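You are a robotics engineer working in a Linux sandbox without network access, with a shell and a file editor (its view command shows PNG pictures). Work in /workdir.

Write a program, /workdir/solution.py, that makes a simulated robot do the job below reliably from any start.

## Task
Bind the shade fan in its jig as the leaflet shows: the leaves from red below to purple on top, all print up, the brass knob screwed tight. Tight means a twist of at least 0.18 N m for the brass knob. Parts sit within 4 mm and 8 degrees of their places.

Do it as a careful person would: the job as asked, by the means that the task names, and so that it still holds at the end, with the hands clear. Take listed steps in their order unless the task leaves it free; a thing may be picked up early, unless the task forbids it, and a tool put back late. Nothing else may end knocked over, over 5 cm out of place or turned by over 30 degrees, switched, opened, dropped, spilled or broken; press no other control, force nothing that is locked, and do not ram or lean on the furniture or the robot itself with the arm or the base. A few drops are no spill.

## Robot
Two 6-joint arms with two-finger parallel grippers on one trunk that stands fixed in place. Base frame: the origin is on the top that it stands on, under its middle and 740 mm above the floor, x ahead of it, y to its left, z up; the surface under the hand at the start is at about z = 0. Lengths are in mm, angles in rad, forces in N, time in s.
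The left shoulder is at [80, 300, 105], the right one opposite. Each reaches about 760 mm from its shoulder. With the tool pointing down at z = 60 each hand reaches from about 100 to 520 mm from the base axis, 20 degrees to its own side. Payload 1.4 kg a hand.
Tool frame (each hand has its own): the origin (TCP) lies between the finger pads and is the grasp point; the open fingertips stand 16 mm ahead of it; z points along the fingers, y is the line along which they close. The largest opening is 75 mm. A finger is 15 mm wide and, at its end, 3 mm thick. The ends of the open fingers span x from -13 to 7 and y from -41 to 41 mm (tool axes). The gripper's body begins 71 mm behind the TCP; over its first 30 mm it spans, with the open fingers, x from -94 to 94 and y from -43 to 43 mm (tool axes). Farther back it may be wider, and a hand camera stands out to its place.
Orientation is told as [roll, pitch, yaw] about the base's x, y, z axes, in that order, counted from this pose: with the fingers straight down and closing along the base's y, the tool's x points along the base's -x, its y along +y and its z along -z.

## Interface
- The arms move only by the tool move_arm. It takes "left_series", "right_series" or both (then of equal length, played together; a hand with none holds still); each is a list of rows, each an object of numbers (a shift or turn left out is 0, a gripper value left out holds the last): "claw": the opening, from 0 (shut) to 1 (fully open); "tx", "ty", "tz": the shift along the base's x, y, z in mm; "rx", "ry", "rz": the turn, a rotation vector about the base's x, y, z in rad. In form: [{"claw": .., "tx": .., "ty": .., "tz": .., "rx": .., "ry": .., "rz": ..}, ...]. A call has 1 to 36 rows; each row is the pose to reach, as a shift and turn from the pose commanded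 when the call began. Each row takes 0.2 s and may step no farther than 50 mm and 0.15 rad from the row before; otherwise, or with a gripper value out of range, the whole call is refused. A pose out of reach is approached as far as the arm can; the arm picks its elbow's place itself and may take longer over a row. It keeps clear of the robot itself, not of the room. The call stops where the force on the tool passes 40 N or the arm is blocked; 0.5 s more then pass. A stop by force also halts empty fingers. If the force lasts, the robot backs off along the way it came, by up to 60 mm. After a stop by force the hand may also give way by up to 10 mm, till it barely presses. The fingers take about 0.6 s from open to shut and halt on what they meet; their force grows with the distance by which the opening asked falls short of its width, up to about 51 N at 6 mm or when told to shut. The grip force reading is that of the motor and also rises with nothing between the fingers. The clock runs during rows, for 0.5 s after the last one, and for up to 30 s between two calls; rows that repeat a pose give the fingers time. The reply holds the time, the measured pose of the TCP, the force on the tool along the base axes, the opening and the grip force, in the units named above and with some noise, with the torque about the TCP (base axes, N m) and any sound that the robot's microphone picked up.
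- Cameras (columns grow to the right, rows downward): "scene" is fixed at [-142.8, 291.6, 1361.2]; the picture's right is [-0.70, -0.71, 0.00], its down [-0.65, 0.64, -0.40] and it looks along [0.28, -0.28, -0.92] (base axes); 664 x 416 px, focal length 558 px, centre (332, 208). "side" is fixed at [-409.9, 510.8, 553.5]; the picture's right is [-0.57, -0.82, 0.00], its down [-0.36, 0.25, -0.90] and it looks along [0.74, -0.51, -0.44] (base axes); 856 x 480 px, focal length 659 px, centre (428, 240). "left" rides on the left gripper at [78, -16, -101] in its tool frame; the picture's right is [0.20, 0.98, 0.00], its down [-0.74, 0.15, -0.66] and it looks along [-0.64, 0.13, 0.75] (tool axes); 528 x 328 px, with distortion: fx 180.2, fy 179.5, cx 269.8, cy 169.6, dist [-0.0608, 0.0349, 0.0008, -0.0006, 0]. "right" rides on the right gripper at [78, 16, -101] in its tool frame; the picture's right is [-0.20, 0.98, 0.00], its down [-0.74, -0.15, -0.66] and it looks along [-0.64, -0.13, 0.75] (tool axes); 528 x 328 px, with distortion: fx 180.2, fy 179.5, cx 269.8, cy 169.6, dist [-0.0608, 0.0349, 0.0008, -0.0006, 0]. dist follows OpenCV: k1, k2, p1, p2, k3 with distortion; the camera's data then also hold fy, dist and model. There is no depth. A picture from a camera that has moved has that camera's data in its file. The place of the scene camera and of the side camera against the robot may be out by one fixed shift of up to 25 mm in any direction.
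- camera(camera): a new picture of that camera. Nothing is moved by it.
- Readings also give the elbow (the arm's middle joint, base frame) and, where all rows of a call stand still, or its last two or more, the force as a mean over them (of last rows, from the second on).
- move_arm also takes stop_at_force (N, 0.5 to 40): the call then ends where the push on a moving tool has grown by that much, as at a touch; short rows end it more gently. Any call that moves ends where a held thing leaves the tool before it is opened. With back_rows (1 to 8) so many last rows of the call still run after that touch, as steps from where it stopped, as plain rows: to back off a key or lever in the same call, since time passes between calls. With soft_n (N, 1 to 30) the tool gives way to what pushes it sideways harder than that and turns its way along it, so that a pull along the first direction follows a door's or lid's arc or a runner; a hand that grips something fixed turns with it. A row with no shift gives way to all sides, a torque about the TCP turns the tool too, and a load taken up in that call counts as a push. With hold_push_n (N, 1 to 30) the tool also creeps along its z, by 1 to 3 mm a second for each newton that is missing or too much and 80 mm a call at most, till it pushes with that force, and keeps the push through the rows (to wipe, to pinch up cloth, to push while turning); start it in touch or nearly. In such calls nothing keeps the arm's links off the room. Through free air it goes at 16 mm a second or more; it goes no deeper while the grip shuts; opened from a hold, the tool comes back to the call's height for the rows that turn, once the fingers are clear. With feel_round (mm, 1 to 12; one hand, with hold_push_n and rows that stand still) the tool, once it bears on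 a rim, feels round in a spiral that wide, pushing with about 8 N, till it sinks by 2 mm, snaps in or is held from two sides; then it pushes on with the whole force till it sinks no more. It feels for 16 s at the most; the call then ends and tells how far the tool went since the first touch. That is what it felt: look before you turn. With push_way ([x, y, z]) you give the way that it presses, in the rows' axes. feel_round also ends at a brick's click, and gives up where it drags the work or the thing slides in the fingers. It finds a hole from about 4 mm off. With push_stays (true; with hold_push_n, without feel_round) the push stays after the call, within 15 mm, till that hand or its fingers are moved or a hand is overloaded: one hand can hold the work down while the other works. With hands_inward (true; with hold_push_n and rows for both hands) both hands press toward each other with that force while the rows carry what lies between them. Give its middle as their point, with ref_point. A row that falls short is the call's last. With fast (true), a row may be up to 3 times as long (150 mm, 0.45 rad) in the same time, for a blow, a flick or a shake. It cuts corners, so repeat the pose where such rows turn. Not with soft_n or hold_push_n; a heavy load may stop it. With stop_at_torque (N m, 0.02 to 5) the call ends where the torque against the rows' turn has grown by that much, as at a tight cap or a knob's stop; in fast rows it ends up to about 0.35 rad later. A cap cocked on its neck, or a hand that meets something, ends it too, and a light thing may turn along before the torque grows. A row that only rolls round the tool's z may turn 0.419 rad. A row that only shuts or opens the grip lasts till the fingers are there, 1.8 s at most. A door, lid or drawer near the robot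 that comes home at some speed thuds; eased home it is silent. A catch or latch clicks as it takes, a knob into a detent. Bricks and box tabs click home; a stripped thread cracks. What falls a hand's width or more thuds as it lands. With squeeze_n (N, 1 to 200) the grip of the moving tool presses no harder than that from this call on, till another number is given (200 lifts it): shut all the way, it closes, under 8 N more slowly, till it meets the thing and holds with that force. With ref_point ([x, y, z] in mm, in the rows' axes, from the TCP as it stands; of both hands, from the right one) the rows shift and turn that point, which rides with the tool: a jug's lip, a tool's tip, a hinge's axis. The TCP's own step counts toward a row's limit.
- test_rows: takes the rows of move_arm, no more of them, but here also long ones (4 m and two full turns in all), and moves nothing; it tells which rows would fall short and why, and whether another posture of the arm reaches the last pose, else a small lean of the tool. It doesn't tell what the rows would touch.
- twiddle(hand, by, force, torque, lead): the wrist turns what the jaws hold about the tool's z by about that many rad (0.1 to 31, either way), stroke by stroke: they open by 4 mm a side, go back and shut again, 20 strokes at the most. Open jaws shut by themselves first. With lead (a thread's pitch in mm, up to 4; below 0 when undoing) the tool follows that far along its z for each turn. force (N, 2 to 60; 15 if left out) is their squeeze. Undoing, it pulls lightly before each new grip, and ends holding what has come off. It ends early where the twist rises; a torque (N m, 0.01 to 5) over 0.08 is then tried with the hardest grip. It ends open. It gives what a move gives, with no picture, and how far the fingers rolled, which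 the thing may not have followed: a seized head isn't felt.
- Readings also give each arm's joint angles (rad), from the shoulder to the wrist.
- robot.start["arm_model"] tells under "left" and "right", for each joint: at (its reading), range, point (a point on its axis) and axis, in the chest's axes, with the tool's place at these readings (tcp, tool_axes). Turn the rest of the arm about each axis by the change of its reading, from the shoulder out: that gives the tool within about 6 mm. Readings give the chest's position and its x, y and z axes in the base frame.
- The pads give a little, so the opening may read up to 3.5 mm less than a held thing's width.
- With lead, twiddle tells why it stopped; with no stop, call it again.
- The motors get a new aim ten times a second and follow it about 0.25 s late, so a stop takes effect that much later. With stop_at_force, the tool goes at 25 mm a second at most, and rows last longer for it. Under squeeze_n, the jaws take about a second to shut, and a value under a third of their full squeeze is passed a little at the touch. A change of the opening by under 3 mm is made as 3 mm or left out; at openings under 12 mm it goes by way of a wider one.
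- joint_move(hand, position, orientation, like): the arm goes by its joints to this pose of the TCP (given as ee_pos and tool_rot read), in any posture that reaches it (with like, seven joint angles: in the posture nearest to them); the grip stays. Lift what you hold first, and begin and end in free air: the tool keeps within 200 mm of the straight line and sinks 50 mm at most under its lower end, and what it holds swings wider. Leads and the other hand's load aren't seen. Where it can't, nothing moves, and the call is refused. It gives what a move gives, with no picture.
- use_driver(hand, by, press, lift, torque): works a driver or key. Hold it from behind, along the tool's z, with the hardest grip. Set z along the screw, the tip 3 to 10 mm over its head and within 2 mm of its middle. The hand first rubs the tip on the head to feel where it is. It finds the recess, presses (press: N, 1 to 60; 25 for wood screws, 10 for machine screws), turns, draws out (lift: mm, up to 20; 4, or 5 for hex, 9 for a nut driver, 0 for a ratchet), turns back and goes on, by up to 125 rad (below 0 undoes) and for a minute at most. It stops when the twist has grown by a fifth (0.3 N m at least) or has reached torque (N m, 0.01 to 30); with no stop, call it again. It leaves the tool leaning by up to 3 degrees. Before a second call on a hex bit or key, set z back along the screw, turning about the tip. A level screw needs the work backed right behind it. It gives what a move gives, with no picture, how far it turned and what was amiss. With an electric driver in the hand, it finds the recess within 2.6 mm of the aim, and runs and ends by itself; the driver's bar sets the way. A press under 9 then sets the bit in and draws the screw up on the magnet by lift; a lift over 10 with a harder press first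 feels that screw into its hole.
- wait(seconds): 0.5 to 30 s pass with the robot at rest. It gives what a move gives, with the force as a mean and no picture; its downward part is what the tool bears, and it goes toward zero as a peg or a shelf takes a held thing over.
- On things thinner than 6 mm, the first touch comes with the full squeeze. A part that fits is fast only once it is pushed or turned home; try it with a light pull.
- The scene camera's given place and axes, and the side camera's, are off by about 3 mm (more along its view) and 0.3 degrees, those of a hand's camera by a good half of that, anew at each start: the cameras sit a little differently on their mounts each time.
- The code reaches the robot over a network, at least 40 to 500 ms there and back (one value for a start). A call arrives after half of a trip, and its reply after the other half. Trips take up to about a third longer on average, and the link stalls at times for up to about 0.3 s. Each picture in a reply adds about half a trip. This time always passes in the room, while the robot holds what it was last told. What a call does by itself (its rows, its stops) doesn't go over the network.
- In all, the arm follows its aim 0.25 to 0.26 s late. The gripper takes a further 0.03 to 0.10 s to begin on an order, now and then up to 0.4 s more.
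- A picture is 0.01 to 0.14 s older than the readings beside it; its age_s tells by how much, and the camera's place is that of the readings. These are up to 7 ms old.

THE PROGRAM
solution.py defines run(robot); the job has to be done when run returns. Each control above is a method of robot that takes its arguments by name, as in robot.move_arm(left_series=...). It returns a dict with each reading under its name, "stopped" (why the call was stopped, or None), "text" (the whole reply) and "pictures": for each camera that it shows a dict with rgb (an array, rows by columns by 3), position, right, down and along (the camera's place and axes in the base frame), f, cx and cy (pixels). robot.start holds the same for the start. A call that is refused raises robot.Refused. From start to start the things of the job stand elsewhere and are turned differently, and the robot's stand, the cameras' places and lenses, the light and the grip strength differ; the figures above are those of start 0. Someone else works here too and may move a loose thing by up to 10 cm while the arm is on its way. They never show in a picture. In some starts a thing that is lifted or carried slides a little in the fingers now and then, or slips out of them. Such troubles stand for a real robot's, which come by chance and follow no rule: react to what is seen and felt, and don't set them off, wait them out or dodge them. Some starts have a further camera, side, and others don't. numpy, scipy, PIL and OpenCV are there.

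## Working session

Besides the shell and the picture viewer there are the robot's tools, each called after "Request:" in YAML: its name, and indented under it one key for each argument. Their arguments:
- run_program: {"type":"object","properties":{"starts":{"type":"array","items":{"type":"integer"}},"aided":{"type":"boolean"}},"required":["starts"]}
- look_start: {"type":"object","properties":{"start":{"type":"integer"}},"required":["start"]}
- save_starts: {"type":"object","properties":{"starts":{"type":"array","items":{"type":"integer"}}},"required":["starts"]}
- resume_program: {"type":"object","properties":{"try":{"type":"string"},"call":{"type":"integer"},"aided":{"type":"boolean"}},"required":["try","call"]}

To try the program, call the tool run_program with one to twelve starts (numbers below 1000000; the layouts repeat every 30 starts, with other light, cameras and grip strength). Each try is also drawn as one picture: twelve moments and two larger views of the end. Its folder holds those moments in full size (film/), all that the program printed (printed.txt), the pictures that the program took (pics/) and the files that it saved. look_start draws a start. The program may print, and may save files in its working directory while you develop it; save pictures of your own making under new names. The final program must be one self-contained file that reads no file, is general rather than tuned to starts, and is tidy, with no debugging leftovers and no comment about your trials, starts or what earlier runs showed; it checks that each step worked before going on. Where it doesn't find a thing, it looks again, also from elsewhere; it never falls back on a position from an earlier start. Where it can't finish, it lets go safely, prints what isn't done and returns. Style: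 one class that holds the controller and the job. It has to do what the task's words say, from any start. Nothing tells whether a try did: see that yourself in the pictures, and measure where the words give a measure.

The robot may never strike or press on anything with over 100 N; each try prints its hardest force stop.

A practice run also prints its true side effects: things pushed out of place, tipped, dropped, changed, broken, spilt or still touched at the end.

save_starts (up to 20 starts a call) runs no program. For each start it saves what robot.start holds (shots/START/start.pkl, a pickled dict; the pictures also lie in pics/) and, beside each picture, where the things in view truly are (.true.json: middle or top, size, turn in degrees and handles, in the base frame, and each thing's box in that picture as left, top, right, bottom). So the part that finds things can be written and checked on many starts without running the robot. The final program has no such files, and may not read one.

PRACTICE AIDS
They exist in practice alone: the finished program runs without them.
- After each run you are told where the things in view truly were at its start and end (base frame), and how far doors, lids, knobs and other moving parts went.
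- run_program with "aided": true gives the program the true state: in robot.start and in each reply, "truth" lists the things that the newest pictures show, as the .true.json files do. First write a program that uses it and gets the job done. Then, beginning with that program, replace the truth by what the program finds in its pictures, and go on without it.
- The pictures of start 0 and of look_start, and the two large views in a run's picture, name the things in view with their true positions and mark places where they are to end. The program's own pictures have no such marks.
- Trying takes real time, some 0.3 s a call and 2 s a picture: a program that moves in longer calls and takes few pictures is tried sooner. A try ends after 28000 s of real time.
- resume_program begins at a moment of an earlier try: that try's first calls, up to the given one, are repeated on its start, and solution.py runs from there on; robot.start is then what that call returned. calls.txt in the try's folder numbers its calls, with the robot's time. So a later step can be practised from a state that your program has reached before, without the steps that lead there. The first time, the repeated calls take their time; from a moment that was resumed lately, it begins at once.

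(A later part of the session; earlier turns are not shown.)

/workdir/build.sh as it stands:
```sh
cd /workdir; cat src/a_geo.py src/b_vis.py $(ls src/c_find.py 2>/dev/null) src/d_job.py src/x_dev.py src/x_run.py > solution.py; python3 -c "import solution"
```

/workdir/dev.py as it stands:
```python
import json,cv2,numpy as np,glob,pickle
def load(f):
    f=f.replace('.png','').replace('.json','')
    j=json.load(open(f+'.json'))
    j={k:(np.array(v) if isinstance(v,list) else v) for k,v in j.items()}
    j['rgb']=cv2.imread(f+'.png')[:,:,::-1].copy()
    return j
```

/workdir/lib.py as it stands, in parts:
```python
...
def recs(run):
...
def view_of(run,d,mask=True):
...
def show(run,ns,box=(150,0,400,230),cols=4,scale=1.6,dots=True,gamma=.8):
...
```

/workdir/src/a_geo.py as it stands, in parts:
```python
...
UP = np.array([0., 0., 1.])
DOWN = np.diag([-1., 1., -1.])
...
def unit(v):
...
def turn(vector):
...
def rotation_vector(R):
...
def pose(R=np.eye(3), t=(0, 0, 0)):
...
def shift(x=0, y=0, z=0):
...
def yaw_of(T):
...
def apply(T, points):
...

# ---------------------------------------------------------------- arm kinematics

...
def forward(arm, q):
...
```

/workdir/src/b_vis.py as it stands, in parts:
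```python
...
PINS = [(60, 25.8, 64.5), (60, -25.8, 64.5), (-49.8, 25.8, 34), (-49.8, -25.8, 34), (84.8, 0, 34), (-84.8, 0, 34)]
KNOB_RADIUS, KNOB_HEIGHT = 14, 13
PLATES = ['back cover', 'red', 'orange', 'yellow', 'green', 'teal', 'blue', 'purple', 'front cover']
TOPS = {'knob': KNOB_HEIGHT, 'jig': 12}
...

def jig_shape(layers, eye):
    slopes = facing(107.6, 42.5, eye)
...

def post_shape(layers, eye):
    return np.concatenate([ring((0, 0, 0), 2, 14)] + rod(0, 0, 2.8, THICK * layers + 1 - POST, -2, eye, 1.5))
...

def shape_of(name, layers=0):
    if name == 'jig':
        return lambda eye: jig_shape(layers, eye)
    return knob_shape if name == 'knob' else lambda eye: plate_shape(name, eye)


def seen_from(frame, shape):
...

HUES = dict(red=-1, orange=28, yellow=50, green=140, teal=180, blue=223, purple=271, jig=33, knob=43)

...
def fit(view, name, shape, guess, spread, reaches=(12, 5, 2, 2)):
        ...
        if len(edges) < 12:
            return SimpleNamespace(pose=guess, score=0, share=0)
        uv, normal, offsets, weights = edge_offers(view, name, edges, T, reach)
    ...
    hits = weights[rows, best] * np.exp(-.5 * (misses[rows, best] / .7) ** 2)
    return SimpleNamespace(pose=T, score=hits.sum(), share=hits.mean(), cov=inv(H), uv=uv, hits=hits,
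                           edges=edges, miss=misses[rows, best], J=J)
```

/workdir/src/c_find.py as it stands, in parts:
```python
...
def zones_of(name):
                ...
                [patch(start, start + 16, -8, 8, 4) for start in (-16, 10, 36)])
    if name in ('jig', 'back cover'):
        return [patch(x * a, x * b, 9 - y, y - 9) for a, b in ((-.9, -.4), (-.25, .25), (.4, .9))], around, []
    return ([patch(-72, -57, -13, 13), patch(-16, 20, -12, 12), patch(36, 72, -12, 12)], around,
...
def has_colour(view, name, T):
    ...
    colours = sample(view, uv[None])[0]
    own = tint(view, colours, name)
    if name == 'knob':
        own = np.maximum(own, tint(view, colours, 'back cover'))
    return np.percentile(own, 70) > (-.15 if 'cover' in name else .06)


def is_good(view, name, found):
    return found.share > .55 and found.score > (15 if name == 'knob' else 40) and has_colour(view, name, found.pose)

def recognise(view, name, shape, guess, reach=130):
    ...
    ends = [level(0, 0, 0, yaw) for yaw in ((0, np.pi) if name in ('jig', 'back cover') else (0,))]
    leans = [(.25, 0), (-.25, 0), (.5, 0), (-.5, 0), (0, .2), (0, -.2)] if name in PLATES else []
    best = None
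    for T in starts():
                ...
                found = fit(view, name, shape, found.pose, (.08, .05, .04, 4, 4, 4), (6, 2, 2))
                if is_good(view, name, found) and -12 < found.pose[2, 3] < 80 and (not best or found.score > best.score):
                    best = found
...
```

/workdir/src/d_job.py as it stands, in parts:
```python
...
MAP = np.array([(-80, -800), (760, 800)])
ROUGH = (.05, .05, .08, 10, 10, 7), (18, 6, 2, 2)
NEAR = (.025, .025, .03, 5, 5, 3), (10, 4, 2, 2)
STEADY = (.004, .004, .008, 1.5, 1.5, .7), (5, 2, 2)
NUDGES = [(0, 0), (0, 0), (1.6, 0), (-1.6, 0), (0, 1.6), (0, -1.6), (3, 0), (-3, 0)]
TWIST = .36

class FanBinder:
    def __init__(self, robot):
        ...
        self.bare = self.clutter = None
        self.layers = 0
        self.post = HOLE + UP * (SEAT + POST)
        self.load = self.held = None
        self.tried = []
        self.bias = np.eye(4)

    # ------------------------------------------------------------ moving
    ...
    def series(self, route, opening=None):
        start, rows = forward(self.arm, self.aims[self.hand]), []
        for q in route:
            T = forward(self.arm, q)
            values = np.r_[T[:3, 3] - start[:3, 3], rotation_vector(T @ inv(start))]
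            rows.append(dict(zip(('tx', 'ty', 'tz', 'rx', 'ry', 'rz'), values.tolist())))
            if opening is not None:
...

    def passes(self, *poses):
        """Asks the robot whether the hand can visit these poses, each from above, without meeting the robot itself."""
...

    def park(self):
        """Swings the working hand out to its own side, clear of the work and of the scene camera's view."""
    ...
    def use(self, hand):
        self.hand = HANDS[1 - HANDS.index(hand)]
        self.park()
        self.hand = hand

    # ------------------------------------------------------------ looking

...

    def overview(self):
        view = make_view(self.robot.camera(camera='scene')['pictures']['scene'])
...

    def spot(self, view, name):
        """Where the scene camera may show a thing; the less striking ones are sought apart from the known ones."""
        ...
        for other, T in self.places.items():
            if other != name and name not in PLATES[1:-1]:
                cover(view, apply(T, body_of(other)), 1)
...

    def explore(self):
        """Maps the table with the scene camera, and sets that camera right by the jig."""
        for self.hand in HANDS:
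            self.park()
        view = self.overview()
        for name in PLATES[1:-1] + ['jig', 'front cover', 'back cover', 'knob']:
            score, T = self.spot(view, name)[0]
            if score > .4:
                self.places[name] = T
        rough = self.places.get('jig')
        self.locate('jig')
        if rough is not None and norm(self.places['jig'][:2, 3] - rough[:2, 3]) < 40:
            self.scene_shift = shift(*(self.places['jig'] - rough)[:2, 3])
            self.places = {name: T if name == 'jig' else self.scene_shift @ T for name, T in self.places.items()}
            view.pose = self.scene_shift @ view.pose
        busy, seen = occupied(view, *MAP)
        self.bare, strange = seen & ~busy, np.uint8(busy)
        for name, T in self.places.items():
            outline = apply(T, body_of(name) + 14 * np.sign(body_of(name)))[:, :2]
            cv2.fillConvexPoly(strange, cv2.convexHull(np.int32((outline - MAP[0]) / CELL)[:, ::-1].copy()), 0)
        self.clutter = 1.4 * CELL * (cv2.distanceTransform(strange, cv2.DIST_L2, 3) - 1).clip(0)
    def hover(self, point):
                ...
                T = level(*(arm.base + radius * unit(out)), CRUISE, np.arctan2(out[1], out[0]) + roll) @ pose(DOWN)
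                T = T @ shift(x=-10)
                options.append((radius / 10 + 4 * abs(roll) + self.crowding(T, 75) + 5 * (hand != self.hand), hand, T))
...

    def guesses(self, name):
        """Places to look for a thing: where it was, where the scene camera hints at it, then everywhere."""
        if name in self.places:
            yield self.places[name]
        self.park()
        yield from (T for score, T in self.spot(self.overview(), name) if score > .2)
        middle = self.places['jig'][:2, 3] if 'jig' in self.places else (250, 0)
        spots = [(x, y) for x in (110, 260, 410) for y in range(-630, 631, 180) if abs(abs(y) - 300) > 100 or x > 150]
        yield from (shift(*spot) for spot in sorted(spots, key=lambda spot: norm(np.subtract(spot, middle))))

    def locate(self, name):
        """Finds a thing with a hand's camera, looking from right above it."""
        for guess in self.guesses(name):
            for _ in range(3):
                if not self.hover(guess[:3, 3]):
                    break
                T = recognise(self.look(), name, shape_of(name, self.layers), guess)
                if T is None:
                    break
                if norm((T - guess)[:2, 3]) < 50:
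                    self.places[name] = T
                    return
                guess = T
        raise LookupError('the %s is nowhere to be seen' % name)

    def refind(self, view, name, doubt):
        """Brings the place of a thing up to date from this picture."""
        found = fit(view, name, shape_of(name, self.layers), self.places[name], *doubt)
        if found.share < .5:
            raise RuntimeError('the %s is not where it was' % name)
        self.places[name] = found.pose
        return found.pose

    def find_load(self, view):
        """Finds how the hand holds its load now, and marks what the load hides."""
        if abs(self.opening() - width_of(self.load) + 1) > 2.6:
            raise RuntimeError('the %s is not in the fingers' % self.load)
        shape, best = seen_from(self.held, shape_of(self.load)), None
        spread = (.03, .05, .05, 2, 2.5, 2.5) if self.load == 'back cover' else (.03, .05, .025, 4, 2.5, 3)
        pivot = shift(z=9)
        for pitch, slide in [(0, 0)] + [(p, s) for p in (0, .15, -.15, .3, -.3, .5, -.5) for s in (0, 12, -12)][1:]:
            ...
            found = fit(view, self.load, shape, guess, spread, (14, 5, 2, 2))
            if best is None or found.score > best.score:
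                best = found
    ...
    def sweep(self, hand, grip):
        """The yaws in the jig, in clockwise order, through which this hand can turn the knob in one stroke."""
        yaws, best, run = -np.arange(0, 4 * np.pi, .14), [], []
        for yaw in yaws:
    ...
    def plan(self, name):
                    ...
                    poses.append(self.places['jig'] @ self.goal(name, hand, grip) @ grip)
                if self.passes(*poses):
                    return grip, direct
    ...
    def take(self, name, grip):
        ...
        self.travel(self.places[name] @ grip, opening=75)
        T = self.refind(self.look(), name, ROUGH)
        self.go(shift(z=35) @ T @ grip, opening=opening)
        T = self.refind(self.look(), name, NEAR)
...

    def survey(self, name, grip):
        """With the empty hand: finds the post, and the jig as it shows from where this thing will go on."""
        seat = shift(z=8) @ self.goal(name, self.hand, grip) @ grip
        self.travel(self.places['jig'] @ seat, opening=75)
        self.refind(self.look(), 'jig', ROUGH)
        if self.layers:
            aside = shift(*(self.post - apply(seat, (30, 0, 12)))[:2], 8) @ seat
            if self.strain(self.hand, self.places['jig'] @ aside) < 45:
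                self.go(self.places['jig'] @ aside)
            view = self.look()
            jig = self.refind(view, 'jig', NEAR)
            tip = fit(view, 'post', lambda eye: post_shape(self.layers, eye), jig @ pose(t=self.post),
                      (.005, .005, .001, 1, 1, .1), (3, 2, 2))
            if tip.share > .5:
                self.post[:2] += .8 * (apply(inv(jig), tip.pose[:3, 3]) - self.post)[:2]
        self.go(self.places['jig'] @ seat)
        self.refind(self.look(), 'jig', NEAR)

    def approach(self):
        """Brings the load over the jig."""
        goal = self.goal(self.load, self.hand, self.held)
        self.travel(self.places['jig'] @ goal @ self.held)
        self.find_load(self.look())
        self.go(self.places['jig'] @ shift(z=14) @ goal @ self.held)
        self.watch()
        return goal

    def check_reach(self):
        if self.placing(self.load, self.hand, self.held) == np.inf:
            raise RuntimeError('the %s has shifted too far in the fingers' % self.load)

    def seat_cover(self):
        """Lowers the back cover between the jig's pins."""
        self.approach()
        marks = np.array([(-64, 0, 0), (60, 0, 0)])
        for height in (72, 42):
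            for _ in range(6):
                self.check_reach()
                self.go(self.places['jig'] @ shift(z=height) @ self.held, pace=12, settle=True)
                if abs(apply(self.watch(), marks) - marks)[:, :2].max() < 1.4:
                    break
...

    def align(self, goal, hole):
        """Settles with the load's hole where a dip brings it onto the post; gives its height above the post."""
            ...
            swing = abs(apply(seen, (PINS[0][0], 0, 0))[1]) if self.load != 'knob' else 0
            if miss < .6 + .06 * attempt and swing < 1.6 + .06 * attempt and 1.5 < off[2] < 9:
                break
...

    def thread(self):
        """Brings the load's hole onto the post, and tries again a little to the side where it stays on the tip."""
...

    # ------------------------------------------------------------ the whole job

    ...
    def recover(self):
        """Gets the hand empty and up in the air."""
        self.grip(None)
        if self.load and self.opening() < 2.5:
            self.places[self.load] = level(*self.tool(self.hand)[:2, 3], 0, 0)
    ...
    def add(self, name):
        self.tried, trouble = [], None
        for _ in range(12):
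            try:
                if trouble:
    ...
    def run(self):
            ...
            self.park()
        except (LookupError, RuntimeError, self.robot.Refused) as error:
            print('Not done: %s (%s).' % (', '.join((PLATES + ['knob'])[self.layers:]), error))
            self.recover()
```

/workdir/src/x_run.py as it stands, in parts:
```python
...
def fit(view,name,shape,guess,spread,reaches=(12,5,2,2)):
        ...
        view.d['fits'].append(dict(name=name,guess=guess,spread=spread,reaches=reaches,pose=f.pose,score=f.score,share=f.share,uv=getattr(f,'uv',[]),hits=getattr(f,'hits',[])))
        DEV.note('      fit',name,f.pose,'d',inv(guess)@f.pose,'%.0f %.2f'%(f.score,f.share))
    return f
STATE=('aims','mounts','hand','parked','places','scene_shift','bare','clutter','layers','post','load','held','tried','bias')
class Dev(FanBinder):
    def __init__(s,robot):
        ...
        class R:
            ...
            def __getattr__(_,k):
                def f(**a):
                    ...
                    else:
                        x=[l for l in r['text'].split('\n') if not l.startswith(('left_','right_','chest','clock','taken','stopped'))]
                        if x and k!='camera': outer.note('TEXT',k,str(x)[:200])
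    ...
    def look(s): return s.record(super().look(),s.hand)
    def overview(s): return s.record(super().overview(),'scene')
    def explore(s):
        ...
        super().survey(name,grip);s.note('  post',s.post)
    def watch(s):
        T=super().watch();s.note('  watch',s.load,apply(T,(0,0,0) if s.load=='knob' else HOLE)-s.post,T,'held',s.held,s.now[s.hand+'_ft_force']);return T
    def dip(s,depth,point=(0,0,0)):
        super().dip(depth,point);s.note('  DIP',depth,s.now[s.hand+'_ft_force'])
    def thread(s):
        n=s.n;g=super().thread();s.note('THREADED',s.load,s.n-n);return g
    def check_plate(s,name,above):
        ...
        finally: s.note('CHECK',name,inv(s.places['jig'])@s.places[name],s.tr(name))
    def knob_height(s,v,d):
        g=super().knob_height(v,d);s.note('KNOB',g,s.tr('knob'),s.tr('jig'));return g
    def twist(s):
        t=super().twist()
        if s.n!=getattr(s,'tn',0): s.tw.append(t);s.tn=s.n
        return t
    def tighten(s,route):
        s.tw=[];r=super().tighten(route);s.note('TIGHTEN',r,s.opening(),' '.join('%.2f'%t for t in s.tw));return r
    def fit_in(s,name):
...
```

```bash
cd /workdir; grep -E "TROUBLE|STOPPED|out of reach" runs/015_start29/log.txt | cut -c1-230; awk '$1>=9 && $1<=21' runs/015_start5/log.txt | grep -E "fit back|DIP" | cut -c1-150; python3 -c "
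from lib import *
D={d['n']:d for d in recs('015_start5')}
print([n for n in D if 6<n<31])
show('015_start5',[9,16,18,30],(110,0,430,240),2,1.8,dots=False)"
```

```text
40 60 TROUBLE back cover RuntimeError('the back cover does not lie right') @ ['check_plate', 'check_plate']
349 444 STOPPED move_arm stopped in row 6 (left hand): the held thing left the tool; the commanded pose is now the measured one
349 446 TROUBLE purple RuntimeError('the arm stopped: stopped in row 6 (left hand): the held thing left the tool; the commanded pose is now the measured one') @ ['take', 'take', 'rise', 'move', 'play']
472 608 TROUBLE knob RuntimeError('the knob has not caught the thread') @ ['start_knob']
529 684 TROUBLE knob RuntimeError('the knob has not caught the thread') @ ['start_knob']
588 764 TROUBLE knob RuntimeError('the knob has not caught the thread') @ ['start_knob']
620 807 STOPPED move_arm stopped in row 5 (left hand): the held thing left the tool; the commanded pose is now the measured one
620 809 TROUBLE knob RuntimeError('the arm stopped: stopped in row 5 (left hand): the held thing left the tool; the commanded pose is now the measured one') @ ['take', 'take', 'rise', 'move', 'play']
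647 846 STOPPED move_arm stopped in row 6 (left hand): the held thing left the tool; the commanded pose is now the measured one
647 848 TROUBLE knob RuntimeError('the arm stopped: stopped in row 6 (left hand): the held thing left the tool; the commanded pose is now the measured one') @ ['start_knob', 'thread', 'thread', 'approach', 'travel', 'move', 'play'
672 879 STOPPED move_arm stopped in row 5 (left hand): the held thing left the tool; the commanded pose is now the measured one
672 881 TROUBLE knob RuntimeError('the arm stopped: stopped in row 5 (left hand): the held thing left the tool; the commanded pose is now the measured one') @ ['take', 'take', 'rise', 'move', 'play']
721 955 TROUBLE knob RuntimeError('the knob has not caught the thread') @ ['start_knob']
778 1030 TROUBLE knob RuntimeError('the knob has not caught the thread') @ ['start_knob']
827 1096 TROUBLE knob RuntimeError('the knob has not caught the thread') @ ['start_knob']
859 1146 STOPPED move_arm stopped in row 6 (left hand): the held thing left the tool; the commanded pose is now the measured one
859 1148 TROUBLE knob RuntimeError('the arm stopped: stopped in row 6 (left hand): the held thing left the tool; the commanded pose is now the measured one') @ ['take', 'take', 'rise', 'move', 'play']
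880 1172 TROUBLE knob RuntimeError('the knob is not where it was') @ ['take', 'take', 'refind']
909 1204 TEXT move_arm ["left hand out of reach, approached as far as the arm can: row 4 (row 4: the arm would meet the robot's body; short by 4.0 mm and 0.0 rad)", "left joints allow a turn about the tool's z of: [0.524, -
909 1205 TROUBLE knob RuntimeError('the arm stopped: out of reach') @ ['take', 'take', 'go', 'move', 'play']
9 25       fit back cover [ 184.5 -129.8   -0.7   -1.5    0.2   55.6] d [-16.9   7.2 -10.7  -1.5   0.2   0.6] 116 0.95
9 25       fit back cover [ 184.4 -129.9   -0.8   -1.8   -0.1   55.6] d [-0.2 -0.  -0.1 -0.3 -0.3  0. ] 116 0.95
9 25       fit back cover [ 184.5 -129.8   -0.8    2.5   -0.1 -124.4] d [ 16.9  -7.2 -10.8   2.5  -0.1   0.6] 132 0.78
9 25       fit back cover [ 184.5 -129.8   -0.9    2.7   -0.  -124.4] d [ 0.   0.  -0.1  0.2  0.1 -0. ] 132 0.78
9 25       fit back cover [ 183.9 -130.3    0.1    2.7   -0.2   55.6] d [-17.6   4.7 -11.4 -11.7  -0.1   0.7] 113 0.93
9 25       fit back cover [ 184.2 -130.1   -0.6   -0.9   -0.3   55.6] d [ 0.3 -0.2 -0.7 -3.6 -0.1 -0. ] 116 0.95
9 25       fit back cover [ 197.  -111.8    0.     6.6    0.5 -124.4] d [-5.  -9.5 -7.9 -7.7  0.6  0.4] 104 0.51
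9 25       fit back cover [ 195.7 -113.6   -0.6    5.6    0.4 -124.4] d [ 2.2 -0.1 -0.6 -1.  -0.1  0.1] 106 0.53
9 25       fit back cover [ 184.6 -129.9   -0.6   -5.1    0.2   55.6] d [-16.9   9.5  -8.5   9.2   0.    0.6] 114 0.94
9 25       fit back cover [ 184.4 -129.9   -0.8   -2.6   -0.1   55.6] d [-0.1  0.1 -0.2  2.5 -0.3  0. ] 116 0.95
9 25       fit back cover [ 183.4 -130.9    0.5   -6.     1.  -124.3] d [ 18.4  -4.8 -11.    8.4   0.8   0.9] 130 0.77
9 25       fit back cover [ 183.3 -131.1    0.5   -5.7    1.3 -124.3] d [ 0.2  0.  -0.   0.3  0.3  0. ] 130 0.77
9 25       fit back cover [ 194.  -114.1   14.8   22.7   -0.2   55.6] d [ 1.4  9.7  0.2 -5.9  0.1  0.6] 84 0.44
9 25       fit back cover [ 193.  -115.8   12.7   20.9   -0.7   55.6] d [-2.  -0.9 -1.8 -1.8 -0.4  0.2] 87 0.46
9 25       fit back cover [ 202.7 -102.1   15.8   28.9    1.1 -124.4] d [-16.2  -4.4   9.    0.3   1.3   0. ] 96 0.46
9 25       fit back cover [ 202.8 -102.    15.6   28.9    1.1 -124.4] d [-0.2 -0.1 -0.1 -0.1  0.  -0. ] 96 0.46
9 25       fit back cover [ 188.5 -123.1   12.   -27.     0.3   55.6] d [-9.1  5.8  5.5  1.7  0.   0.7] 91 0.61
9 25       fit back cover [ 188.5 -123.1   11.7  -26.6    0.3   55.6] d [-0.   0.2 -0.3  0.4 -0.  -0. ] 92 0.61
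9 25       fit back cover [ 181.4 -132.5   14.   -22.3   -0.6 -124.4] d [20.9 -9.  -0.4  6.4 -0.8  0.2] 105 0.63
9 25       fit back cover [ 181.4 -132.7   12.7  -21.    -0.  -124.4] d [ 0.2  0.6 -1.2  1.2  0.5  0.2] 105 0.63
9 25       fit back cover [ 185.3 -128.6   -0.7   -2.3    2.3   55.5] d [-13.    7.2 -13.5  -2.4  -9.2   0.5] 117 0.92
9 25       fit back cover [ 184.7 -129.5   -0.8   -2.     0.6   55.6] d [-1.1 -0.  -0.2  0.3 -1.7  0. ] 116 0.95
9 25       fit back cover [ 194.4 -114.9    1.    -2.1    2.6 -124.3] d [ 0.8 -7.6 -9.  -2.3 -8.9  0.7] 109 0.56
9 25       fit back cover [ 194.5 -114.8    0.3   -2.1    1.  -124.3] d [-0.   0.1 -0.6  0.  -1.5 -0.1] 110 0.57
9 25       fit back cover [ 192.9 -117.2    0.4   -0.1   -2.8   55.7] d [-3.6  7.5 -9.   0.1  8.7  0.7] 86 0.45
9 25       fit back cover [ 192.8 -117.5   -0.4   -1.2   -1.1   55.7] d [-0.4 -0.1 -0.8 -1.1  1.6 -0.1] 89 0.48
9 25       fit back cover [ 185.8 -127.7   -0.7    2.    -3.5 -124.6] d [ 12.   -7.3 -13.3   2.1   7.9   0.4] 131 0.76
9 25       fit back cover [ 184.7 -129.5   -1.     2.5   -0.4 -124.4] d [ 2.1  0.  -0.4  0.5  3.1  0.1] 132 0.77
16 31       fit back cover [ 186.2 -129.9   -0.1    1.2   -1.  -124.4] d [-0.9  1.5  0.7 -1.5 -0.9  0. ] 101 0.69
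18 32       fit back cover [ 186.5 -129.2    0.3    1.9   -1.1 -124.6] d [-0.8 -0.1  0.4  0.7 -0.2 -0.2] 95 0.65
20 37   DIP 7 [-0.2, -1.3, 0.8]
[9, 12, 14, 16, 18, 27, 30]
```

View /workdir/v/a.png

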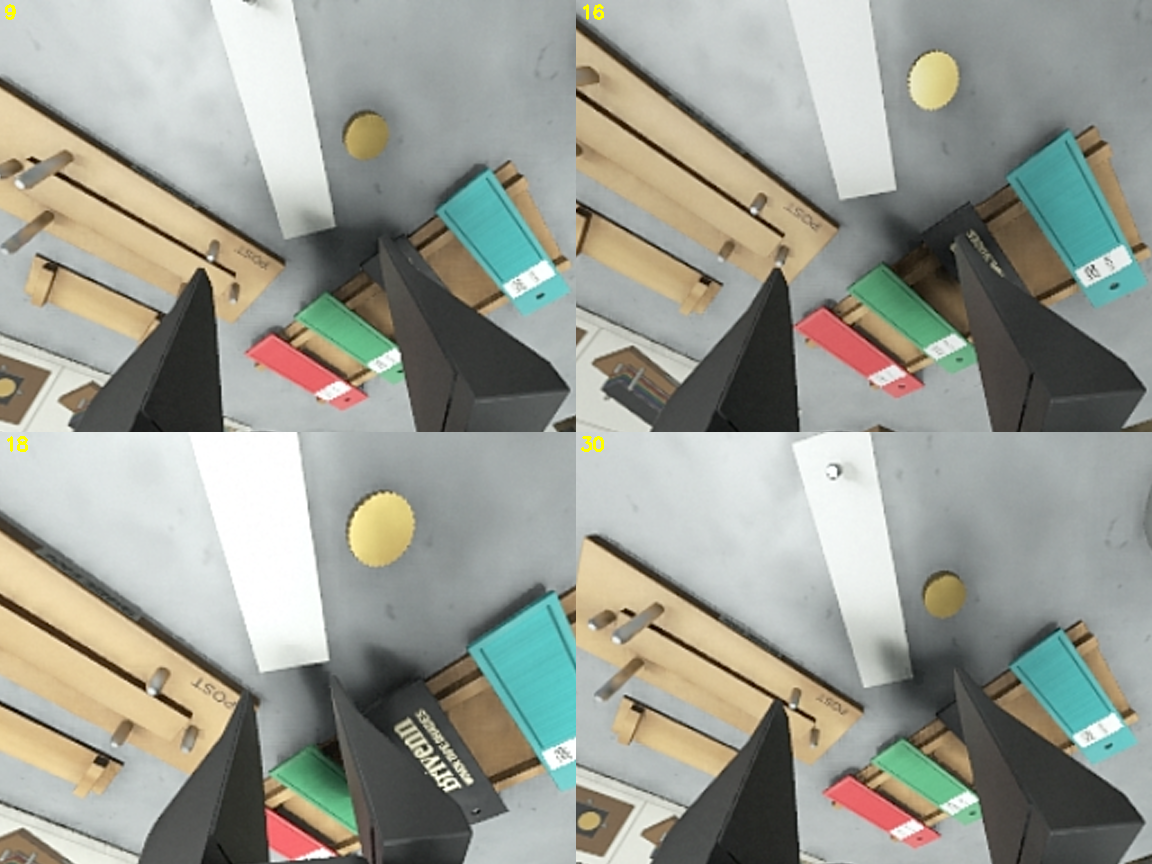

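```bash
cd /workdir
cat > t17.py <<'E'
from lib import *
import sys
from collections import defaultdict
H=defaultdict(list)
for run in sys.argv[1:]:
    for d in recs(run):
        if d['hand']=='scene' or not d['fits']: continue
        last={f['name']:f for f in d['fits'] if f['share']>.7 and f['name'] in PLATES[1:-1] and f['name']!=d['load']}
        for n,f in last.items():
            t=d['truth'].get(n)
            if not t or norm(f['pose'][:2,3]-t['centre'][:2])>60: continue
            v=view_of(run,d);zone=np.concatenate(zones_of(n)[0])
            uv=project(v,apply(f['pose'],np.c_[zone,np.full(len(zone),4)]));uv=uv[sees(v,uv)]
            c=sample(v,uv[None])[0];r,g,b=((c+12)/v.grey).T;ch=(r-(g+b)/2+.866j*(g-b))/(.5*(r+g+b))
            h=np.degrees(np.angle(ch*np.exp(-1j*np.radians(HUES[n]))))
            H[n].append((np.median(h),np.median(abs(ch)),(c.max(1)>250).mean()))
for n,a in H.items():
    a=np.array(a);print(n,len(a),'hue',np.percentile(a[:,0],[0,10,50,90,100]),'sat',np.round(np.percentile(a[:,1],[0,50,100]),2).tolist(),'clip',a[:,2].max())
E
python3 t17.py 015_start5 015_start7 015_start15 015_start29
```

```text
red 19 hue [-1.6 -0.5 -0.   0.4  0.6] sat [0.52, 0.63, 0.74] clip 0.2
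orange 19 hue [-9.6 -8.5 -7.8 -2.1 -0.2] sat [0.32, 0.57, 0.63] clip 0.6
yellow 15 hue [-5.3 -4.8 -3.8 -1.4  0.3] sat [0.47, 0.51, 0.53] clip 0.25
green 15 hue [-2.6 -1.4 -0.2  0.5  1.1] sat [0.27, 0.29, 0.32] clip 0.0
teal 12 hue [-1.6 -1.  -0.6  0.4  0.7] sat [0.34, 0.37, 0.4] clip 0.0
blue 8 hue [1.6 1.9 2.7 3.1 3.4] sat [0.35, 0.41, 0.45] clip 0.0
purple 11 hue [-3.8 -3.3 -2.6 -2.   0.4] sat [0.26, 0.29, 0.31] clip 0.0
```

```bash
cd /workdir; mkdir -p old; cp -r src old/src015; python3 - <<'E'
import re
def sub(path,pairs):
    s=open(path).read()
    for a,b in pairs:
        assert s.count(a)==1,(path,a[:60],s.count(a))
        s=s.replace(a,b)
    open(path,'w').write(s)
def between(path,a,b,new):
    s=open(path).read();i=s.index(a);j=s.index(b,i) if b else len(s)
    open(path,'w').write(s[:i]+new+s[j:])

sub('src/b_vis.py',[
("KNOB_RADIUS, KNOB_HEIGHT = 14, 13\nPLATES = ['back cover', 'red', 'orange', 'yellow', 'green', 'teal', 'blue', 'purple', 'front cover']",
 "KNOB_RADIUS, KNOB_HEIGHT = 13.7, 13\nLEAVES = ['red', 'orange', 'yellow', 'green', 'teal', 'blue', 'purple']\nPLATES = ['back cover'] + LEAVES + ['front cover']"),
("orange=28, yellow=50","orange=25, yellow=48"),
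("""def shape_of(name, layers=0):
    if name == 'jig':
        return lambda eye: jig_shape(layers, eye)
""","""def shape_of(name, layers=0, top=None):
    if name == 'jig':
        return lambda eye: jig_shape(layers, top, eye)
"""),
("""    return SimpleNamespace(pose=T, score=hits.sum(), share=hits.mean(), cov=inv(H), uv=uv, hits=hits,
""","""    tall = hits[edges[:, 2] > 13.5]
    return SimpleNamespace(pose=T, score=(2 * hits - 1).sum(), share=hits.mean(), count=hits.sum(),
                           tall=(tall.sum() + 2) / (len(tall) + 2), uv=uv, hits=hits,
"""),
("return SimpleNamespace(pose=guess, score=0, share=0)","return SimpleNamespace(pose=guess, score=-np.inf, share=0)"),
])
between('src/b_vis.py','def jig_shape','def post_shape','''def jig_shape(layers, top, eye):
    """The jig with so many plates in it; top is the pose of the uppermost one, where that is known."""
    slopes = facing(107.6, 42.65, eye)
    edges = rectangle(-107.6, 107.6, 42.65, [11.8 if s < .05 or s > .2 else None for s in slopes], kind=OUTLINE)
    edges += rectangle(-107.6, 107.6, 42.65, [.5 if s > .05 else None for s in slopes])
    for x, y, height in PINS:
        edges += [ring((x, y, height), 2, 10)] + rod(x, y, 3.9, 14, height - 4, eye)
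    if not layers:
        return np.concatenate(edges + rectangle(-77.4, 77.4, 12.5, [SEAT] * 4))
    edges = unhidden(edges, (-82, -23, SEAT), (82, 23, SEAT + THICK * layers + 1), eye)
    if top is None:
        return edges
    plate = seen_from(inv(top), shape_of(PLATES[layers - 1]))(eye)
    plate[plate[:, 6] == OUTLINE, 6] = STEP
    return np.r_[edges, plate]


''')

sub('src/c_find.py',[
("""    if name in ('jig', 'back cover'):
""","""    if name == 'jig':
        sides = np.r_[patch(-80, 80, 33, 33, 1), patch(-80, 80, -33, -33, 1)]
        return [patch(-98, -98, -32, 32, 6), sides, patch(98, 98, -32, 32, 6)], around, []
    if name == 'back cover':
"""),
("""    own = tint(view, colours, name)
    if name == 'knob':
        own = np.maximum""","""    own = tint(view, colours, name)
    if name in LEAVES and max(LEAVES, key=lambda leaf: np.percentile(tint(view, colours, leaf), 70)) != name:
        return False
    if name == 'knob':
        own = np.maximum"""),
("""    return found.share > .55 and found.score > (15 if name == 'knob' else 40) and has_colour(view, name, found.pose)""",
"""    return (found.share > .55 and found.tall > .42 and found.count > (15 if name == 'knob' else 40)
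            and has_colour(view, name, found.pose))"""),
("if name in PLATES else []\n    best = None","if name in PLATES else []\n    best, highest = None, 15 if name == 'jig' else 80"),
("if is_good(view, name, found) and -12 < found.pose[2, 3] < 80 and (not best or found.score > best.score):",
 "if is_good(view, name, found) and -15 < found.pose[2, 3] < highest and (not best or found.score > best.score):"),
])

P='src/d_job.py'
sub(P,[
("        self.layers = 0\n","        self.layers, self.top = 0, None\n"),
("        self.bias = np.eye(4)\n","        self.bias = 0\n"),
("""        start, rows = forward(self.arm, self.aims[self.hand]), []
        for q in route:
            T = forward(self.arm, q)
            values = np.r_[T[:3, 3] - start[:3, 3], rotation_vector(T @ inv(start))]
""","""        start, turned, rows = forward(self.arm, self.aims[self.hand]), np.zeros(3), []
        for q in route:
            T = forward(self.arm, q)
            least = rotation_vector(T @ inv(start))
            turned = min((least + 2 * np.pi * k * unit(least) for k in (0, -1, 1)), key=lambda v: norm(v - turned))
            values = np.r_[T[:3, 3] - start[:3, 3], turned]
"""),
("if other != name and name not in PLATES[1:-1]:","if other != name and name not in LEAVES:"),
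("T = T @ shift(x=-10)","T = T @ shift(x=10)"),
])
between(P,'    def passes','    def park','''    def passes(self, T):
        """Asks the robot whether the hand can get to this pose from above without meeting the robot itself."""
        marks = self.way(forward(self.arm, self.aims[self.hand]), T)
        route = marks[:-1:len(marks) // 30 + 1] + [marks[-1], lean_to_reach(self.arm, T)]
        return not self.robot.test_rows(**self.series(route)).get(self.hand + ' hand would fall short')

''')
between(P,'    def overview','    def spot','''    def overview(self, picture=None):
        view = make_view(picture or self.robot.camera(camera='scene')['pictures']['scene'])
        view.pose = self.scene_shift @ view.pose
        cover(view, corners_of((-42, -42, 0), (42, 42, 95)))
        for hand in HANDS:
            cover_arm(view, self.arms[hand], self.joints(hand))
        return view

    def shape(self, name):
        return shape_of(name, self.layers, self.top)

''')
between(P,'    def explore','        self.bare, strange','''    def explore(self):
        """Maps the table with the scene camera, with the arms in two places, and sets that camera right by the jig."""
        views = [self.overview(self.robot.start['pictures']['scene'])]
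        for self.hand in HANDS:
            self.park()
        views.append(self.overview())
        for name in LEAVES + ['jig', 'front cover', 'back cover', 'knob']:
            score, T = max((self.spot(view, name)[0] for view in views), key=lambda found: found[0])
            if score > .4:
                self.places[name] = T
        rough = self.places.get('jig')
        self.locate('jig')
        if rough is not None and norm(self.places['jig'][:2, 3] - rough[:2, 3]) < 40:
            self.scene_shift = shift(*(self.places['jig'] - rough)[:2, 3])
            self.places = {name: T if name == 'jig' else self.scene_shift @ T for name, T in self.places.items()}
        for view in views:
            view.pose = self.scene_shift @ view.pose
        busy, seen = np.swapaxes([occupied(view, *MAP) for view in views], 0, 1)
        busy, seen = busy.any(0) & (busy | ~seen).all(0), seen.any(0)
''')
between(P,'    def guesses','    def find_load','''    def guesses(self, name):
        """Places to look for a thing: where it was, where the scene camera hints at it, then everywhere."""
        if name in self.places:
            yield self.places[name]
        self.park()
        view = self.overview()
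        yield from (T for score, T in self.spot(view, name) if score > .2)
        middle = self.places.get(name, self.places.get('jig', shift(250)))[:2, 3]
        spots = [(x, y) for x in (110, 260, 410) for y in range(-630, 631, 180) if abs(abs(y) - 300) > 100 or x > 150]

        def remoteness(spot):
            return norm(spot - middle) + 400 * plan_view(view, np.subtract(spot, 80), np.add(spot, 80), 0)[1].mean()

        yield from (shift(*spot) for spot in sorted(spots, key=remoteness))

    def locate(self, name):
        """Finds a thing with a hand's camera, looking from right above it."""
        for guess in self.guesses(name):
            for attempt in range(3):
                if not self.hover(guess[:3, 3]):
                    break
                T = recognise(self.look(), name, self.shape(name), guess)
                if T is None:
                    break
                if norm((T - guess)[:2, 3]) < 30 * (1 + attempt):
                    self.places[name] = T
                    return
                guess = T
        raise LookupError('the %s is nowhere to be seen' % name)

    def refind(self, view, name, doubt=None):
        """Brings the place of a thing up to date from this picture; doubt: how far off it may be, if that is known."""
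        was = self.places[name]
        if doubt:
            found = fit(view, name, self.shape(name), was, *doubt)
            T = found.pose if found.share > .5 else None
        else:
            T = recognise(view, name, self.shape(name), was, 60)
        if T is not None:
            self.places[name] = T
        if T is None or norm((T - was)[:3, 3]) > 70 or norm(rotation_vector(T @ inv(was))) > .3:
            raise RuntimeError('the %s is not where it was' % name)
        return T

    def find_top(self, view):
        """Finds how the uppermost plate lies in the jig, which then helps to find the jig."""
        self.top, name = None, PLATES[self.layers - 1]
        jig = self.refind(view, 'jig', NEAR)
        found = fit(view, name, shape_of(name), jig @ shift(z=SEAT + THICK * (self.layers - 1)),
                    (1e-4, 1e-4, .02, 2, 2, .01), (5, 2, 2))
        if found.share > .55:
            self.top = inv(jig) @ found.pose
        return self.refind(view, 'jig', NEAR)

''')
sub(P,[
("ROUGH = (.05, .05, .08, 10, 10, 7), (18, 6, 2, 2)\n",""),
("NUDGES = [(0, 0), (0, 0), (1.6, 0),","NUDGES = [(0, 0), (0, 0), (0, 0), (1.6, 0),"),
("TWIST = .36","TWIST = .24"),
("            if best is None or found.score > best.score:","            if best is None or found.score > best.score:"+""),
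("                if self.passes(*poses):","                if all(self.passes(T) for T in poses):"),
("T = self.refind(self.look(), name, ROUGH)\n","""T = self.refind(self.look(), name)
        if self.strain(self.hand, T @ grip) == np.inf or not self.passes(T @ grip):
            raise RuntimeError('the %s cannot be taken like this' % name)
"""),
])
between(P,'    def survey','    def check_reach','''    def survey(self, name, grip):
        """With the empty hand: finds the post, and the jig as it shows from where this thing will go on."""
        seat = shift(z=8) @ self.goal(name, self.hand, grip) @ grip
        self.travel(self.places['jig'] @ seat, opening=75)
        self.refind(self.look(), 'jig')
        if self.layers:
            aside = shift(*(self.post - apply(seat, (30, 0, 12)))[:2], 8) @ seat
            if self.strain(self.hand, self.places['jig'] @ aside) < 45:
                self.go(self.places['jig'] @ aside)
            view = self.look()
            jig = self.find_top(view)
            tip = fit(view, 'post', lambda eye: post_shape(self.layers, eye), jig @ pose(t=self.post),
                      (.005, .005, .001, 1, 1, .1), (3, 2, 2))
            if tip.share > .5:
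                self.post[:2] += .8 * (apply(inv(jig), tip.pose[:3, 3]) - self.post)[:2]
        if name == 'knob':
            return self.survey_stroke(grip)
        self.go(self.places['jig'] @ seat)
        self.refind(self.look(), 'jig', NEAR)

    def survey_stroke(self, grip):
        """With the empty hand: where the tip of the post shows from each part of a stroke that turns the knob."""
        yaws, tips = self.sweep(self.hand, grip), []
        if len(yaws) < 5:
            raise RuntimeError('the hand cannot turn the knob')
        marks = np.linspace(yaws[-1], yaws[0], len(yaws) // 6 + 3)
        for yaw in marks:
            seat = self.places['jig'] @ self.on_post(self.post[2] + 8, yaw) @ grip
            if tips:
                self.go(seat)
            else:
                self.travel(seat, opening=75)
                self.go(self.refind(self.look(), 'jig') @ self.on_post(self.post[2] + 8, yaw) @ grip)
            tips.append(apply(self.refind(self.look(), 'jig', NEAR), self.post))
        curve = np.polyfit(marks, tips, 2)
        self.stroke = [pose(self.places['jig'][:3, :3] @ turn(UP * yaw), np.polyval(curve, yaw)) for yaw in yaws]

    def approach(self, goal):
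        """Brings the load over the jig."""
        self.travel(self.places['jig'] @ goal @ self.held)
        self.find_load(self.look())
        self.go(self.places['jig'] @ shift(z=14) @ goal @ self.held)
        self.watch()

''')
sub(P,[("        self.approach()\n        marks","        self.approach(shift(z=self.post[2]))\n        marks"),
("        self.bias = 0\n","        self.stroke, self.bias = [], 0\n")])
between(P,'    def thread','    # ------------------------------------------------------------ the whole job','''    def thread(self, goal):
        """Brings the load's hole onto the post, and tries again where it stays on the tip.

        The camera judges distance worst, so a touch on the tip shifts the aim along the line of sight.
        The knob sinks only a little, so it touches beside its hole first."""
        self.approach(goal)
        sight = apply(goal @ self.held, self.mounts[self.hand][:3, 3]) - self.post
        hole, sunk, nudges, tip = HOLE, 2.4, NUDGES, -.8
        if self.load == 'knob':
            hole, sunk, nudges = np.zeros(3), 1.1, [7 * (goal @ self.held)[:2, 1]] + NUDGES
        for count, nudge in enumerate(nudges):
            aim = shift(*sight * tip / sight[2]) @ goal
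            height = self.align(shift(*nudge) @ aim, hole, 2 if norm(nudge) > 5 else .6)
            self.dip(height + 7, apply(inv(self.held), hole))
            height = apply(self.watch(), hole)[2] - self.post[2]
            if height < tip - sunk and norm(nudge) < 5:
                return aim
            if count == 0:
                tip = np.clip(height, -5, 2)
            self.go(shift(z=12) @ forward(self.arm, self.aims[self.hand]), pace=6)
            self.watch()
        raise RuntimeError('the %s does not go onto the post' % self.load)

    def lay_plate(self):
        """Threads a leaf or the front cover and lowers it onto the stack."""
        aim = self.thread(self.goal(self.load, self.hand, self.held))
        low = SEAT + THICK * self.layers + self.overhang(self.held) + 1 - self.post[2]
        if low < -10:
            start = self.joints(self.hand)
            q = lean_to_reach(self.arm, self.places['jig'] @ shift(z=low) @ aim @ self.held)
            self.move([q + np.clip(3 * (q - start), -abs(STICTION), abs(STICTION))], pace=5)

    def check_plate(self, name, above):
        """Makes sure that this plate lies flat in its place on the stack."""
        place = shift(z=SEAT + THICK * self.layers)
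        self.top = None
        for height in (12, 40):
            self.go(self.places['jig'] @ shift(z=height) @ above, opening=75)
            view = self.look()
            jig = fit(view, 'jig', shape_of('jig', self.layers + 1), self.places['jig'], *NEAR)
            found = fit(view, name, shape_of(name), jig.pose @ place, (.04, .03, .02, 2.5, 2, 2.5), (8, 3, 2, 2))
            self.places['jig'], self.places[name] = jig.pose, found.pose
            off = apply(inv(jig.pose) @ found.pose, body_of(name)) - apply(place, body_of(name))
            if jig.share > .5 and is_good(view, name, found) and abs(off[:, :2]).max() < 3.6 and off[:, 2].max() < 2.8:
                return
        raise RuntimeError('the %s does not lie right' % name)

    def route(self, grip, z=0):
        """Joint angles for a stroke that turns the knob; grip: the tool's pose at the tip of the post."""
        return [lean_to_reach(self.arm, T @ shift(z=z) @ grip) for T in self.stroke]

    def start_knob(self):
        """Sets the knob on the post and gives it its first turn."""
        self.bias = np.clip(apply(inv(self.held), (0, 0, 6))[1], -3.5, 3.5)
        self.thread(self.on_post(self.post[2], yaw_of(inv(self.places['jig']) @ self.stroke[0])))
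        route = self.route(inv(self.stroke[0]) @ self.tool(self.hand), -4)
        self.move(route)
        try:
            view = self.look()
            knob = self.find_load(view)
            jig = shift(*(self.stroke[-1] - self.stroke[0])[:3, 3]) @ self.places['jig']
            jig = fit(view, 'jig', self.shape('jig'), jig, *NEAR).pose
            if norm((apply(inv(jig), knob[:3, 3]) - self.post)[:2]) > 4:
                raise RuntimeError('the knob has slid off the post')
        except RuntimeError:
            self.move(route[::-1])
            raise
        self.grip(50)
        self.places.update(jig=jig, knob=knob)
        self.load = self.held = None

    def knob_gap(self):
        """How far the knob stands above the front cover."""
        view = self.look()
        jig = self.refind(view, 'jig', NEAR)
        found = fit(view, 'knob', knob_shape, jig @ self.on_post(62, 0), (.01, .01, .001, .7, .7, 3), (6, 2, 2))
        self.places['knob'] = found.pose
        x, y, z = apply(inv(jig), found.pose[:3, 3])
        if not is_good(view, 'knob', found) or norm((x, y) - self.post[:2]) > 3:
            raise RuntimeError('the knob is not on the post')
        return z - SEAT - THICK * self.layers

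    def tighten(self, route):
        """Turns slowly till the twist is reached; tells whether that came about at once."""
        steps = [a + (b - a) * part for a, b in zip(route, route[1:]) for part in (1 / 3, 2 / 3, 1)][:36]
        self.now = self.robot.move_arm(**self.series(steps), stop_at_torque=TWIST)
        self.aims[self.hand] = self.joints(self.hand) if self.now['stopped'] else steps[-1]
        return bool(self.now['stopped']) and abs(self.joints(self.hand) - route[0])[5] < .9

    def screw_knob(self):
        """Turns the knob down with a light grip that slips at the end, then tight with a firm one."""
        grip = pose(DOWN) @ shift(0, -self.bias, -16)
        self.survey_stroke(grip)
        tips, turned, gaps = -4, 0, [9]
        while turned < 90:
            gaps.append(self.knob_gap())
            drift = .5 * (apply(self.places['jig'], self.post) - self.stroke[0][:3, 3])
            self.stroke = [shift(*drift) @ T for T in self.stroke]
            firm = max(gaps[-3:]) < .6 or turned > 42
            self.move(self.route(grip, tips + 3 * (turned < 9))[:1], pace=8, settle=True, opening=44)
            self.grip(0, squeeze_n=200 if firm else 12)
            route = self.route(grip, tips)
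            turned += STRIDE * (len(route) - 1)
            missed = self.opening() - 2 * KNOB_RADIUS
            if abs(missed) > 2.6:
                tips += 2 * np.sign(missed)
            elif not firm:
                self.move(route[1:])
            elif self.tighten(route):
                self.grip(50)
                self.go(shift(z=12) @ forward(self.arm, self.aims[self.hand]))
                if self.knob_gap() > 3:
                    raise RuntimeError('the knob jams above the cover')
                return
            self.grip(50)
            reached = np.argmin([norm(q - self.aims[self.hand]) for q in route])
            self.move(self.route(grip, 4)[reached::-1])
        raise LookupError('the knob does not get tight')

''')
sub(P,[("    def align(self, goal, hole):","    def align(self, goal, hole, margin):"),
("if miss < .6 + .06 * attempt and","if miss < margin + .06 * attempt and"),
("-np.arange(0, 4 * np.pi, .14)","-np.arange(0, 4 * np.pi, STRIDE)"),
("TWIST = .24","STRIDE, TWIST = .135, .24"),
("        self.grip(None)\n","        self.top = None\n        self.grip(None)\n"),
("for _ in range(12):\n            try:","for _ in range(20):\n            try:"),
("""            self.park()
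        except (LookupError, RuntimeError, self.robot.Refused) as error:
            print('Not done: %s (%s).' % (', '.join((PLATES + ['knob'])[self.layers:]), error))
            self.recover()""","""        except (LookupError, RuntimeError, self.robot.Refused) as error:
            print('Not done: %s (%s).' % (', '.join((PLATES + ['knob'])[self.layers:]), error))
        for _ in range(3):
            try:
                self.recover()
                return self.park()
            except (LookupError, RuntimeError, self.robot.Refused) as error:
                print('The hand is not clear yet (%s).' % error)
"""),
])
X='src/x_run.py'
sub(X,[("'layers','post'","'layers','top','stroke','post'"),
("def overview(s): return s.record(super().overview(),'scene')","def overview(s,p=None): return super().overview(p) if p else s.record(super().overview(),'scene')"),
("""    def thread(s):
        n=s.n;g=super().thread();""","""    def survey_stroke(s,g):
        super().survey_stroke(g);s.note('STROKE',len(s.stroke),[T[:3,3]-s.stroke[0][:3,3] for T in s.stroke[::5]])
    def thread(s,g):
        n=s.n;g=super().thread(g);"""),
("""    def knob_height(s,v,d):
        g=super().knob_height(v,d);s.note('KNOB',g,s.tr('knob'),s.tr('jig'));return g
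    def twist(s):
        t=super().twist()
        if s.n!=getattr(s,'tn',0): s.tw.append(t);s.tn=s.n
        return t
""","""    def knob_gap(s):
        g=super().knob_gap();s.note('KNOB',g,s.tr('knob'),s.tr('jig'));return g
    def grip(s,o,**k):
        if s.layers==9 and o==50: s.note('  END',s.now[s.hand+'_moment'],s.now[s.hand+'_ft_force'],s.opening())
        super().grip(o,**k)
"""),
("s.tw=[];r=super().tighten(route);s.note('TIGHTEN',r,s.opening(),' '.join('%.2f'%t for t in s.tw));return r",
 "m=s.now[s.hand+'_moment'];r=super().tighten(route);s.note('TIGHTEN',r,s.opening(),float(abs(s.joints(s.hand)-route[0])[5]),m,s.now[s.hand+'_moment']);return r"),
("'%.0f %.2f'%(f.score,f.share))","'%.0f %.2f %.2f'%(f.score,f.share,getattr(f,'tall',0)))"),
("if not l.startswith(('left_','right_','chest','clock','taken','stopped'))]","if not l.startswith(('left_','right_','chest','clock','taken','stopped')) and 'joints allow' not in l]"),
("    def watch(s):\n        T=super().watch();s.note('  watch',s.load,apply(T,(0,0,0) if s.load=='knob' else HOLE)-s.post,T,'held',s.held,s.now[s.hand+'_ft_force']);return T",
 "    def watch(s):\n        T=super().watch();s.note('  watch',s.load,apply(T,(0,0,0) if s.load=='knob' else HOLE)-s.post,T,'held',s.held,s.now[s.hand+'_ft_force'],s.tr('knob') if s.load=='knob' else '');return T"),
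])
E
sh build.sh; cat t10.py; grep -n "ROUGH\|knob_height\|blend" src/[a-d]*.py
```

```text
from lib import *
from tr import *
import sys
OFF=pickle.load(open('off.pkl','rb'))
t0=time.time()
for s in map(int,sys.argv[1:]):
    st=start(s);T={nm(t):t for t in truth(s) if 'size' in t}
    v=make_view(st['pictures']['scene'])
    for h in('left','right'): cover_arm(v,make_arm(st['arm_model'][h],np.array(st['chest position'])),np.array(st[h+'_joint angles'])[JOINTS])
    cover(v,corners_of((-45,-45,0),(45,45,700)))
    out=[]
    for n in NAMES[2:9]:
        cover(v,apply(level(*(T[n]['centre'][:2]+OFF[s][:2]),14,np.radians(T[n]['yaw'])),corners_of((-80,-21,0),(80,21,4))),1)
    for n in ('front cover','jig','back cover','knob'):
        c=candidates(v,n,(0,-700),(520,700),14)
        p=np.array(T[n]['centre'][:2])+OFF[s][:2];vis=sees(v,project(v,apply(level(*p,14,np.radians(T[n]['yaw'])),[(x*(n!='knob'),y,0) for x in range(-80,81,10) for y in(-20,20)]))).mean()
        rank=[i for i,(sc,P) in enumerate(c) if norm(P[:2,3]-p)<25]
        if rank:
            e=(np.degrees(yaw_of(c[rank[0]][1]))-T[n]['yaw']+180)%360-180
            if n in('jig','back cover'): e=(e+90)%180-90
            if n=='knob': e=0
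        other=max(sc for i,(sc,P) in enumerate(c) if i not in rank)
        if vis>.9 and (not rank or abs(e)>10 or c[rank[0]][0]<other+.1): out.append('%s %s other %.2f@%s'%(n,'%.2f e%d'%(c[rank[0]][0],e) if rank else 'NONE',other,[P for i,(sc,P) in enumerate(c) if i not in rank][0][:2,3]))
    if out: print(s,out,flush=True)
print(time.time()-t0)
src/a_geo.py:48:def blend(A, B, part):
```

```bash
cd /workdir; python3 - <<'E'
s=open('src/a_geo.py').read();i=s.index('def blend');j=s.index('# ---------------------------------------------------------------- arm kin')
open('src/a_geo.py','w').write(s[:i]+s[j:])
E
sh build.sh; sed -i "s/for n in ('front cover','jig','back cover','knob'):/for n in ('jig',):/" t10.py; (python3 t10.py $(seq 0 14) > o1.txt &  python3 t10.py $(seq 15 29) > o2.txt; wait); cat o1.txt o2.txt
cat > t18.py <<'E'
from lib import *
for run,ns,name,L in (('015_start15',[586,589,591,603],'jig',9),('015_start7',[165,169,172],'yellow',3),('015_start5',[9],'back cover',0),('015_start5',[6],'jig',0)):
    D={d['n']:d for d in recs(run)}
    for n in ns:
        v=view_of(run,D[n]);g=D[n]['fits'][0]['guess'];t=time.time()
        T=recognise(v,name,shape_of(name,L),g)
        print(run,n,name,None if T is None else six(T),D[n]['truth'].get(name,{}).get('centre'),'%.1fs'%(time.time()-t))
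E
python3 t18.py
```

```text
3 ['jig 0.95 e5 other 0.87@[220. -44.]']
9 ['jig 0.78 e5 other 0.94@[276. 552.]']
7.005051374435425
16 ['jig NONE other 0.91@[256. -36.]']
7.861761093139648
015_start15 586 jig None [233.0, 377.0, 32.0] 0.6s
015_start15 589 jig None [233.0, 377.0, 32.0] 0.5sTraceback (most recent call last):
  File "/workdir/t18.py", line 5, in <module>
    v=view_of(run,D[n]);g=D[n]['fits'][0]['guess'];t=time.time()
                          ~~~~~~~~~~~~^^^
IndexError: list index out of range
```

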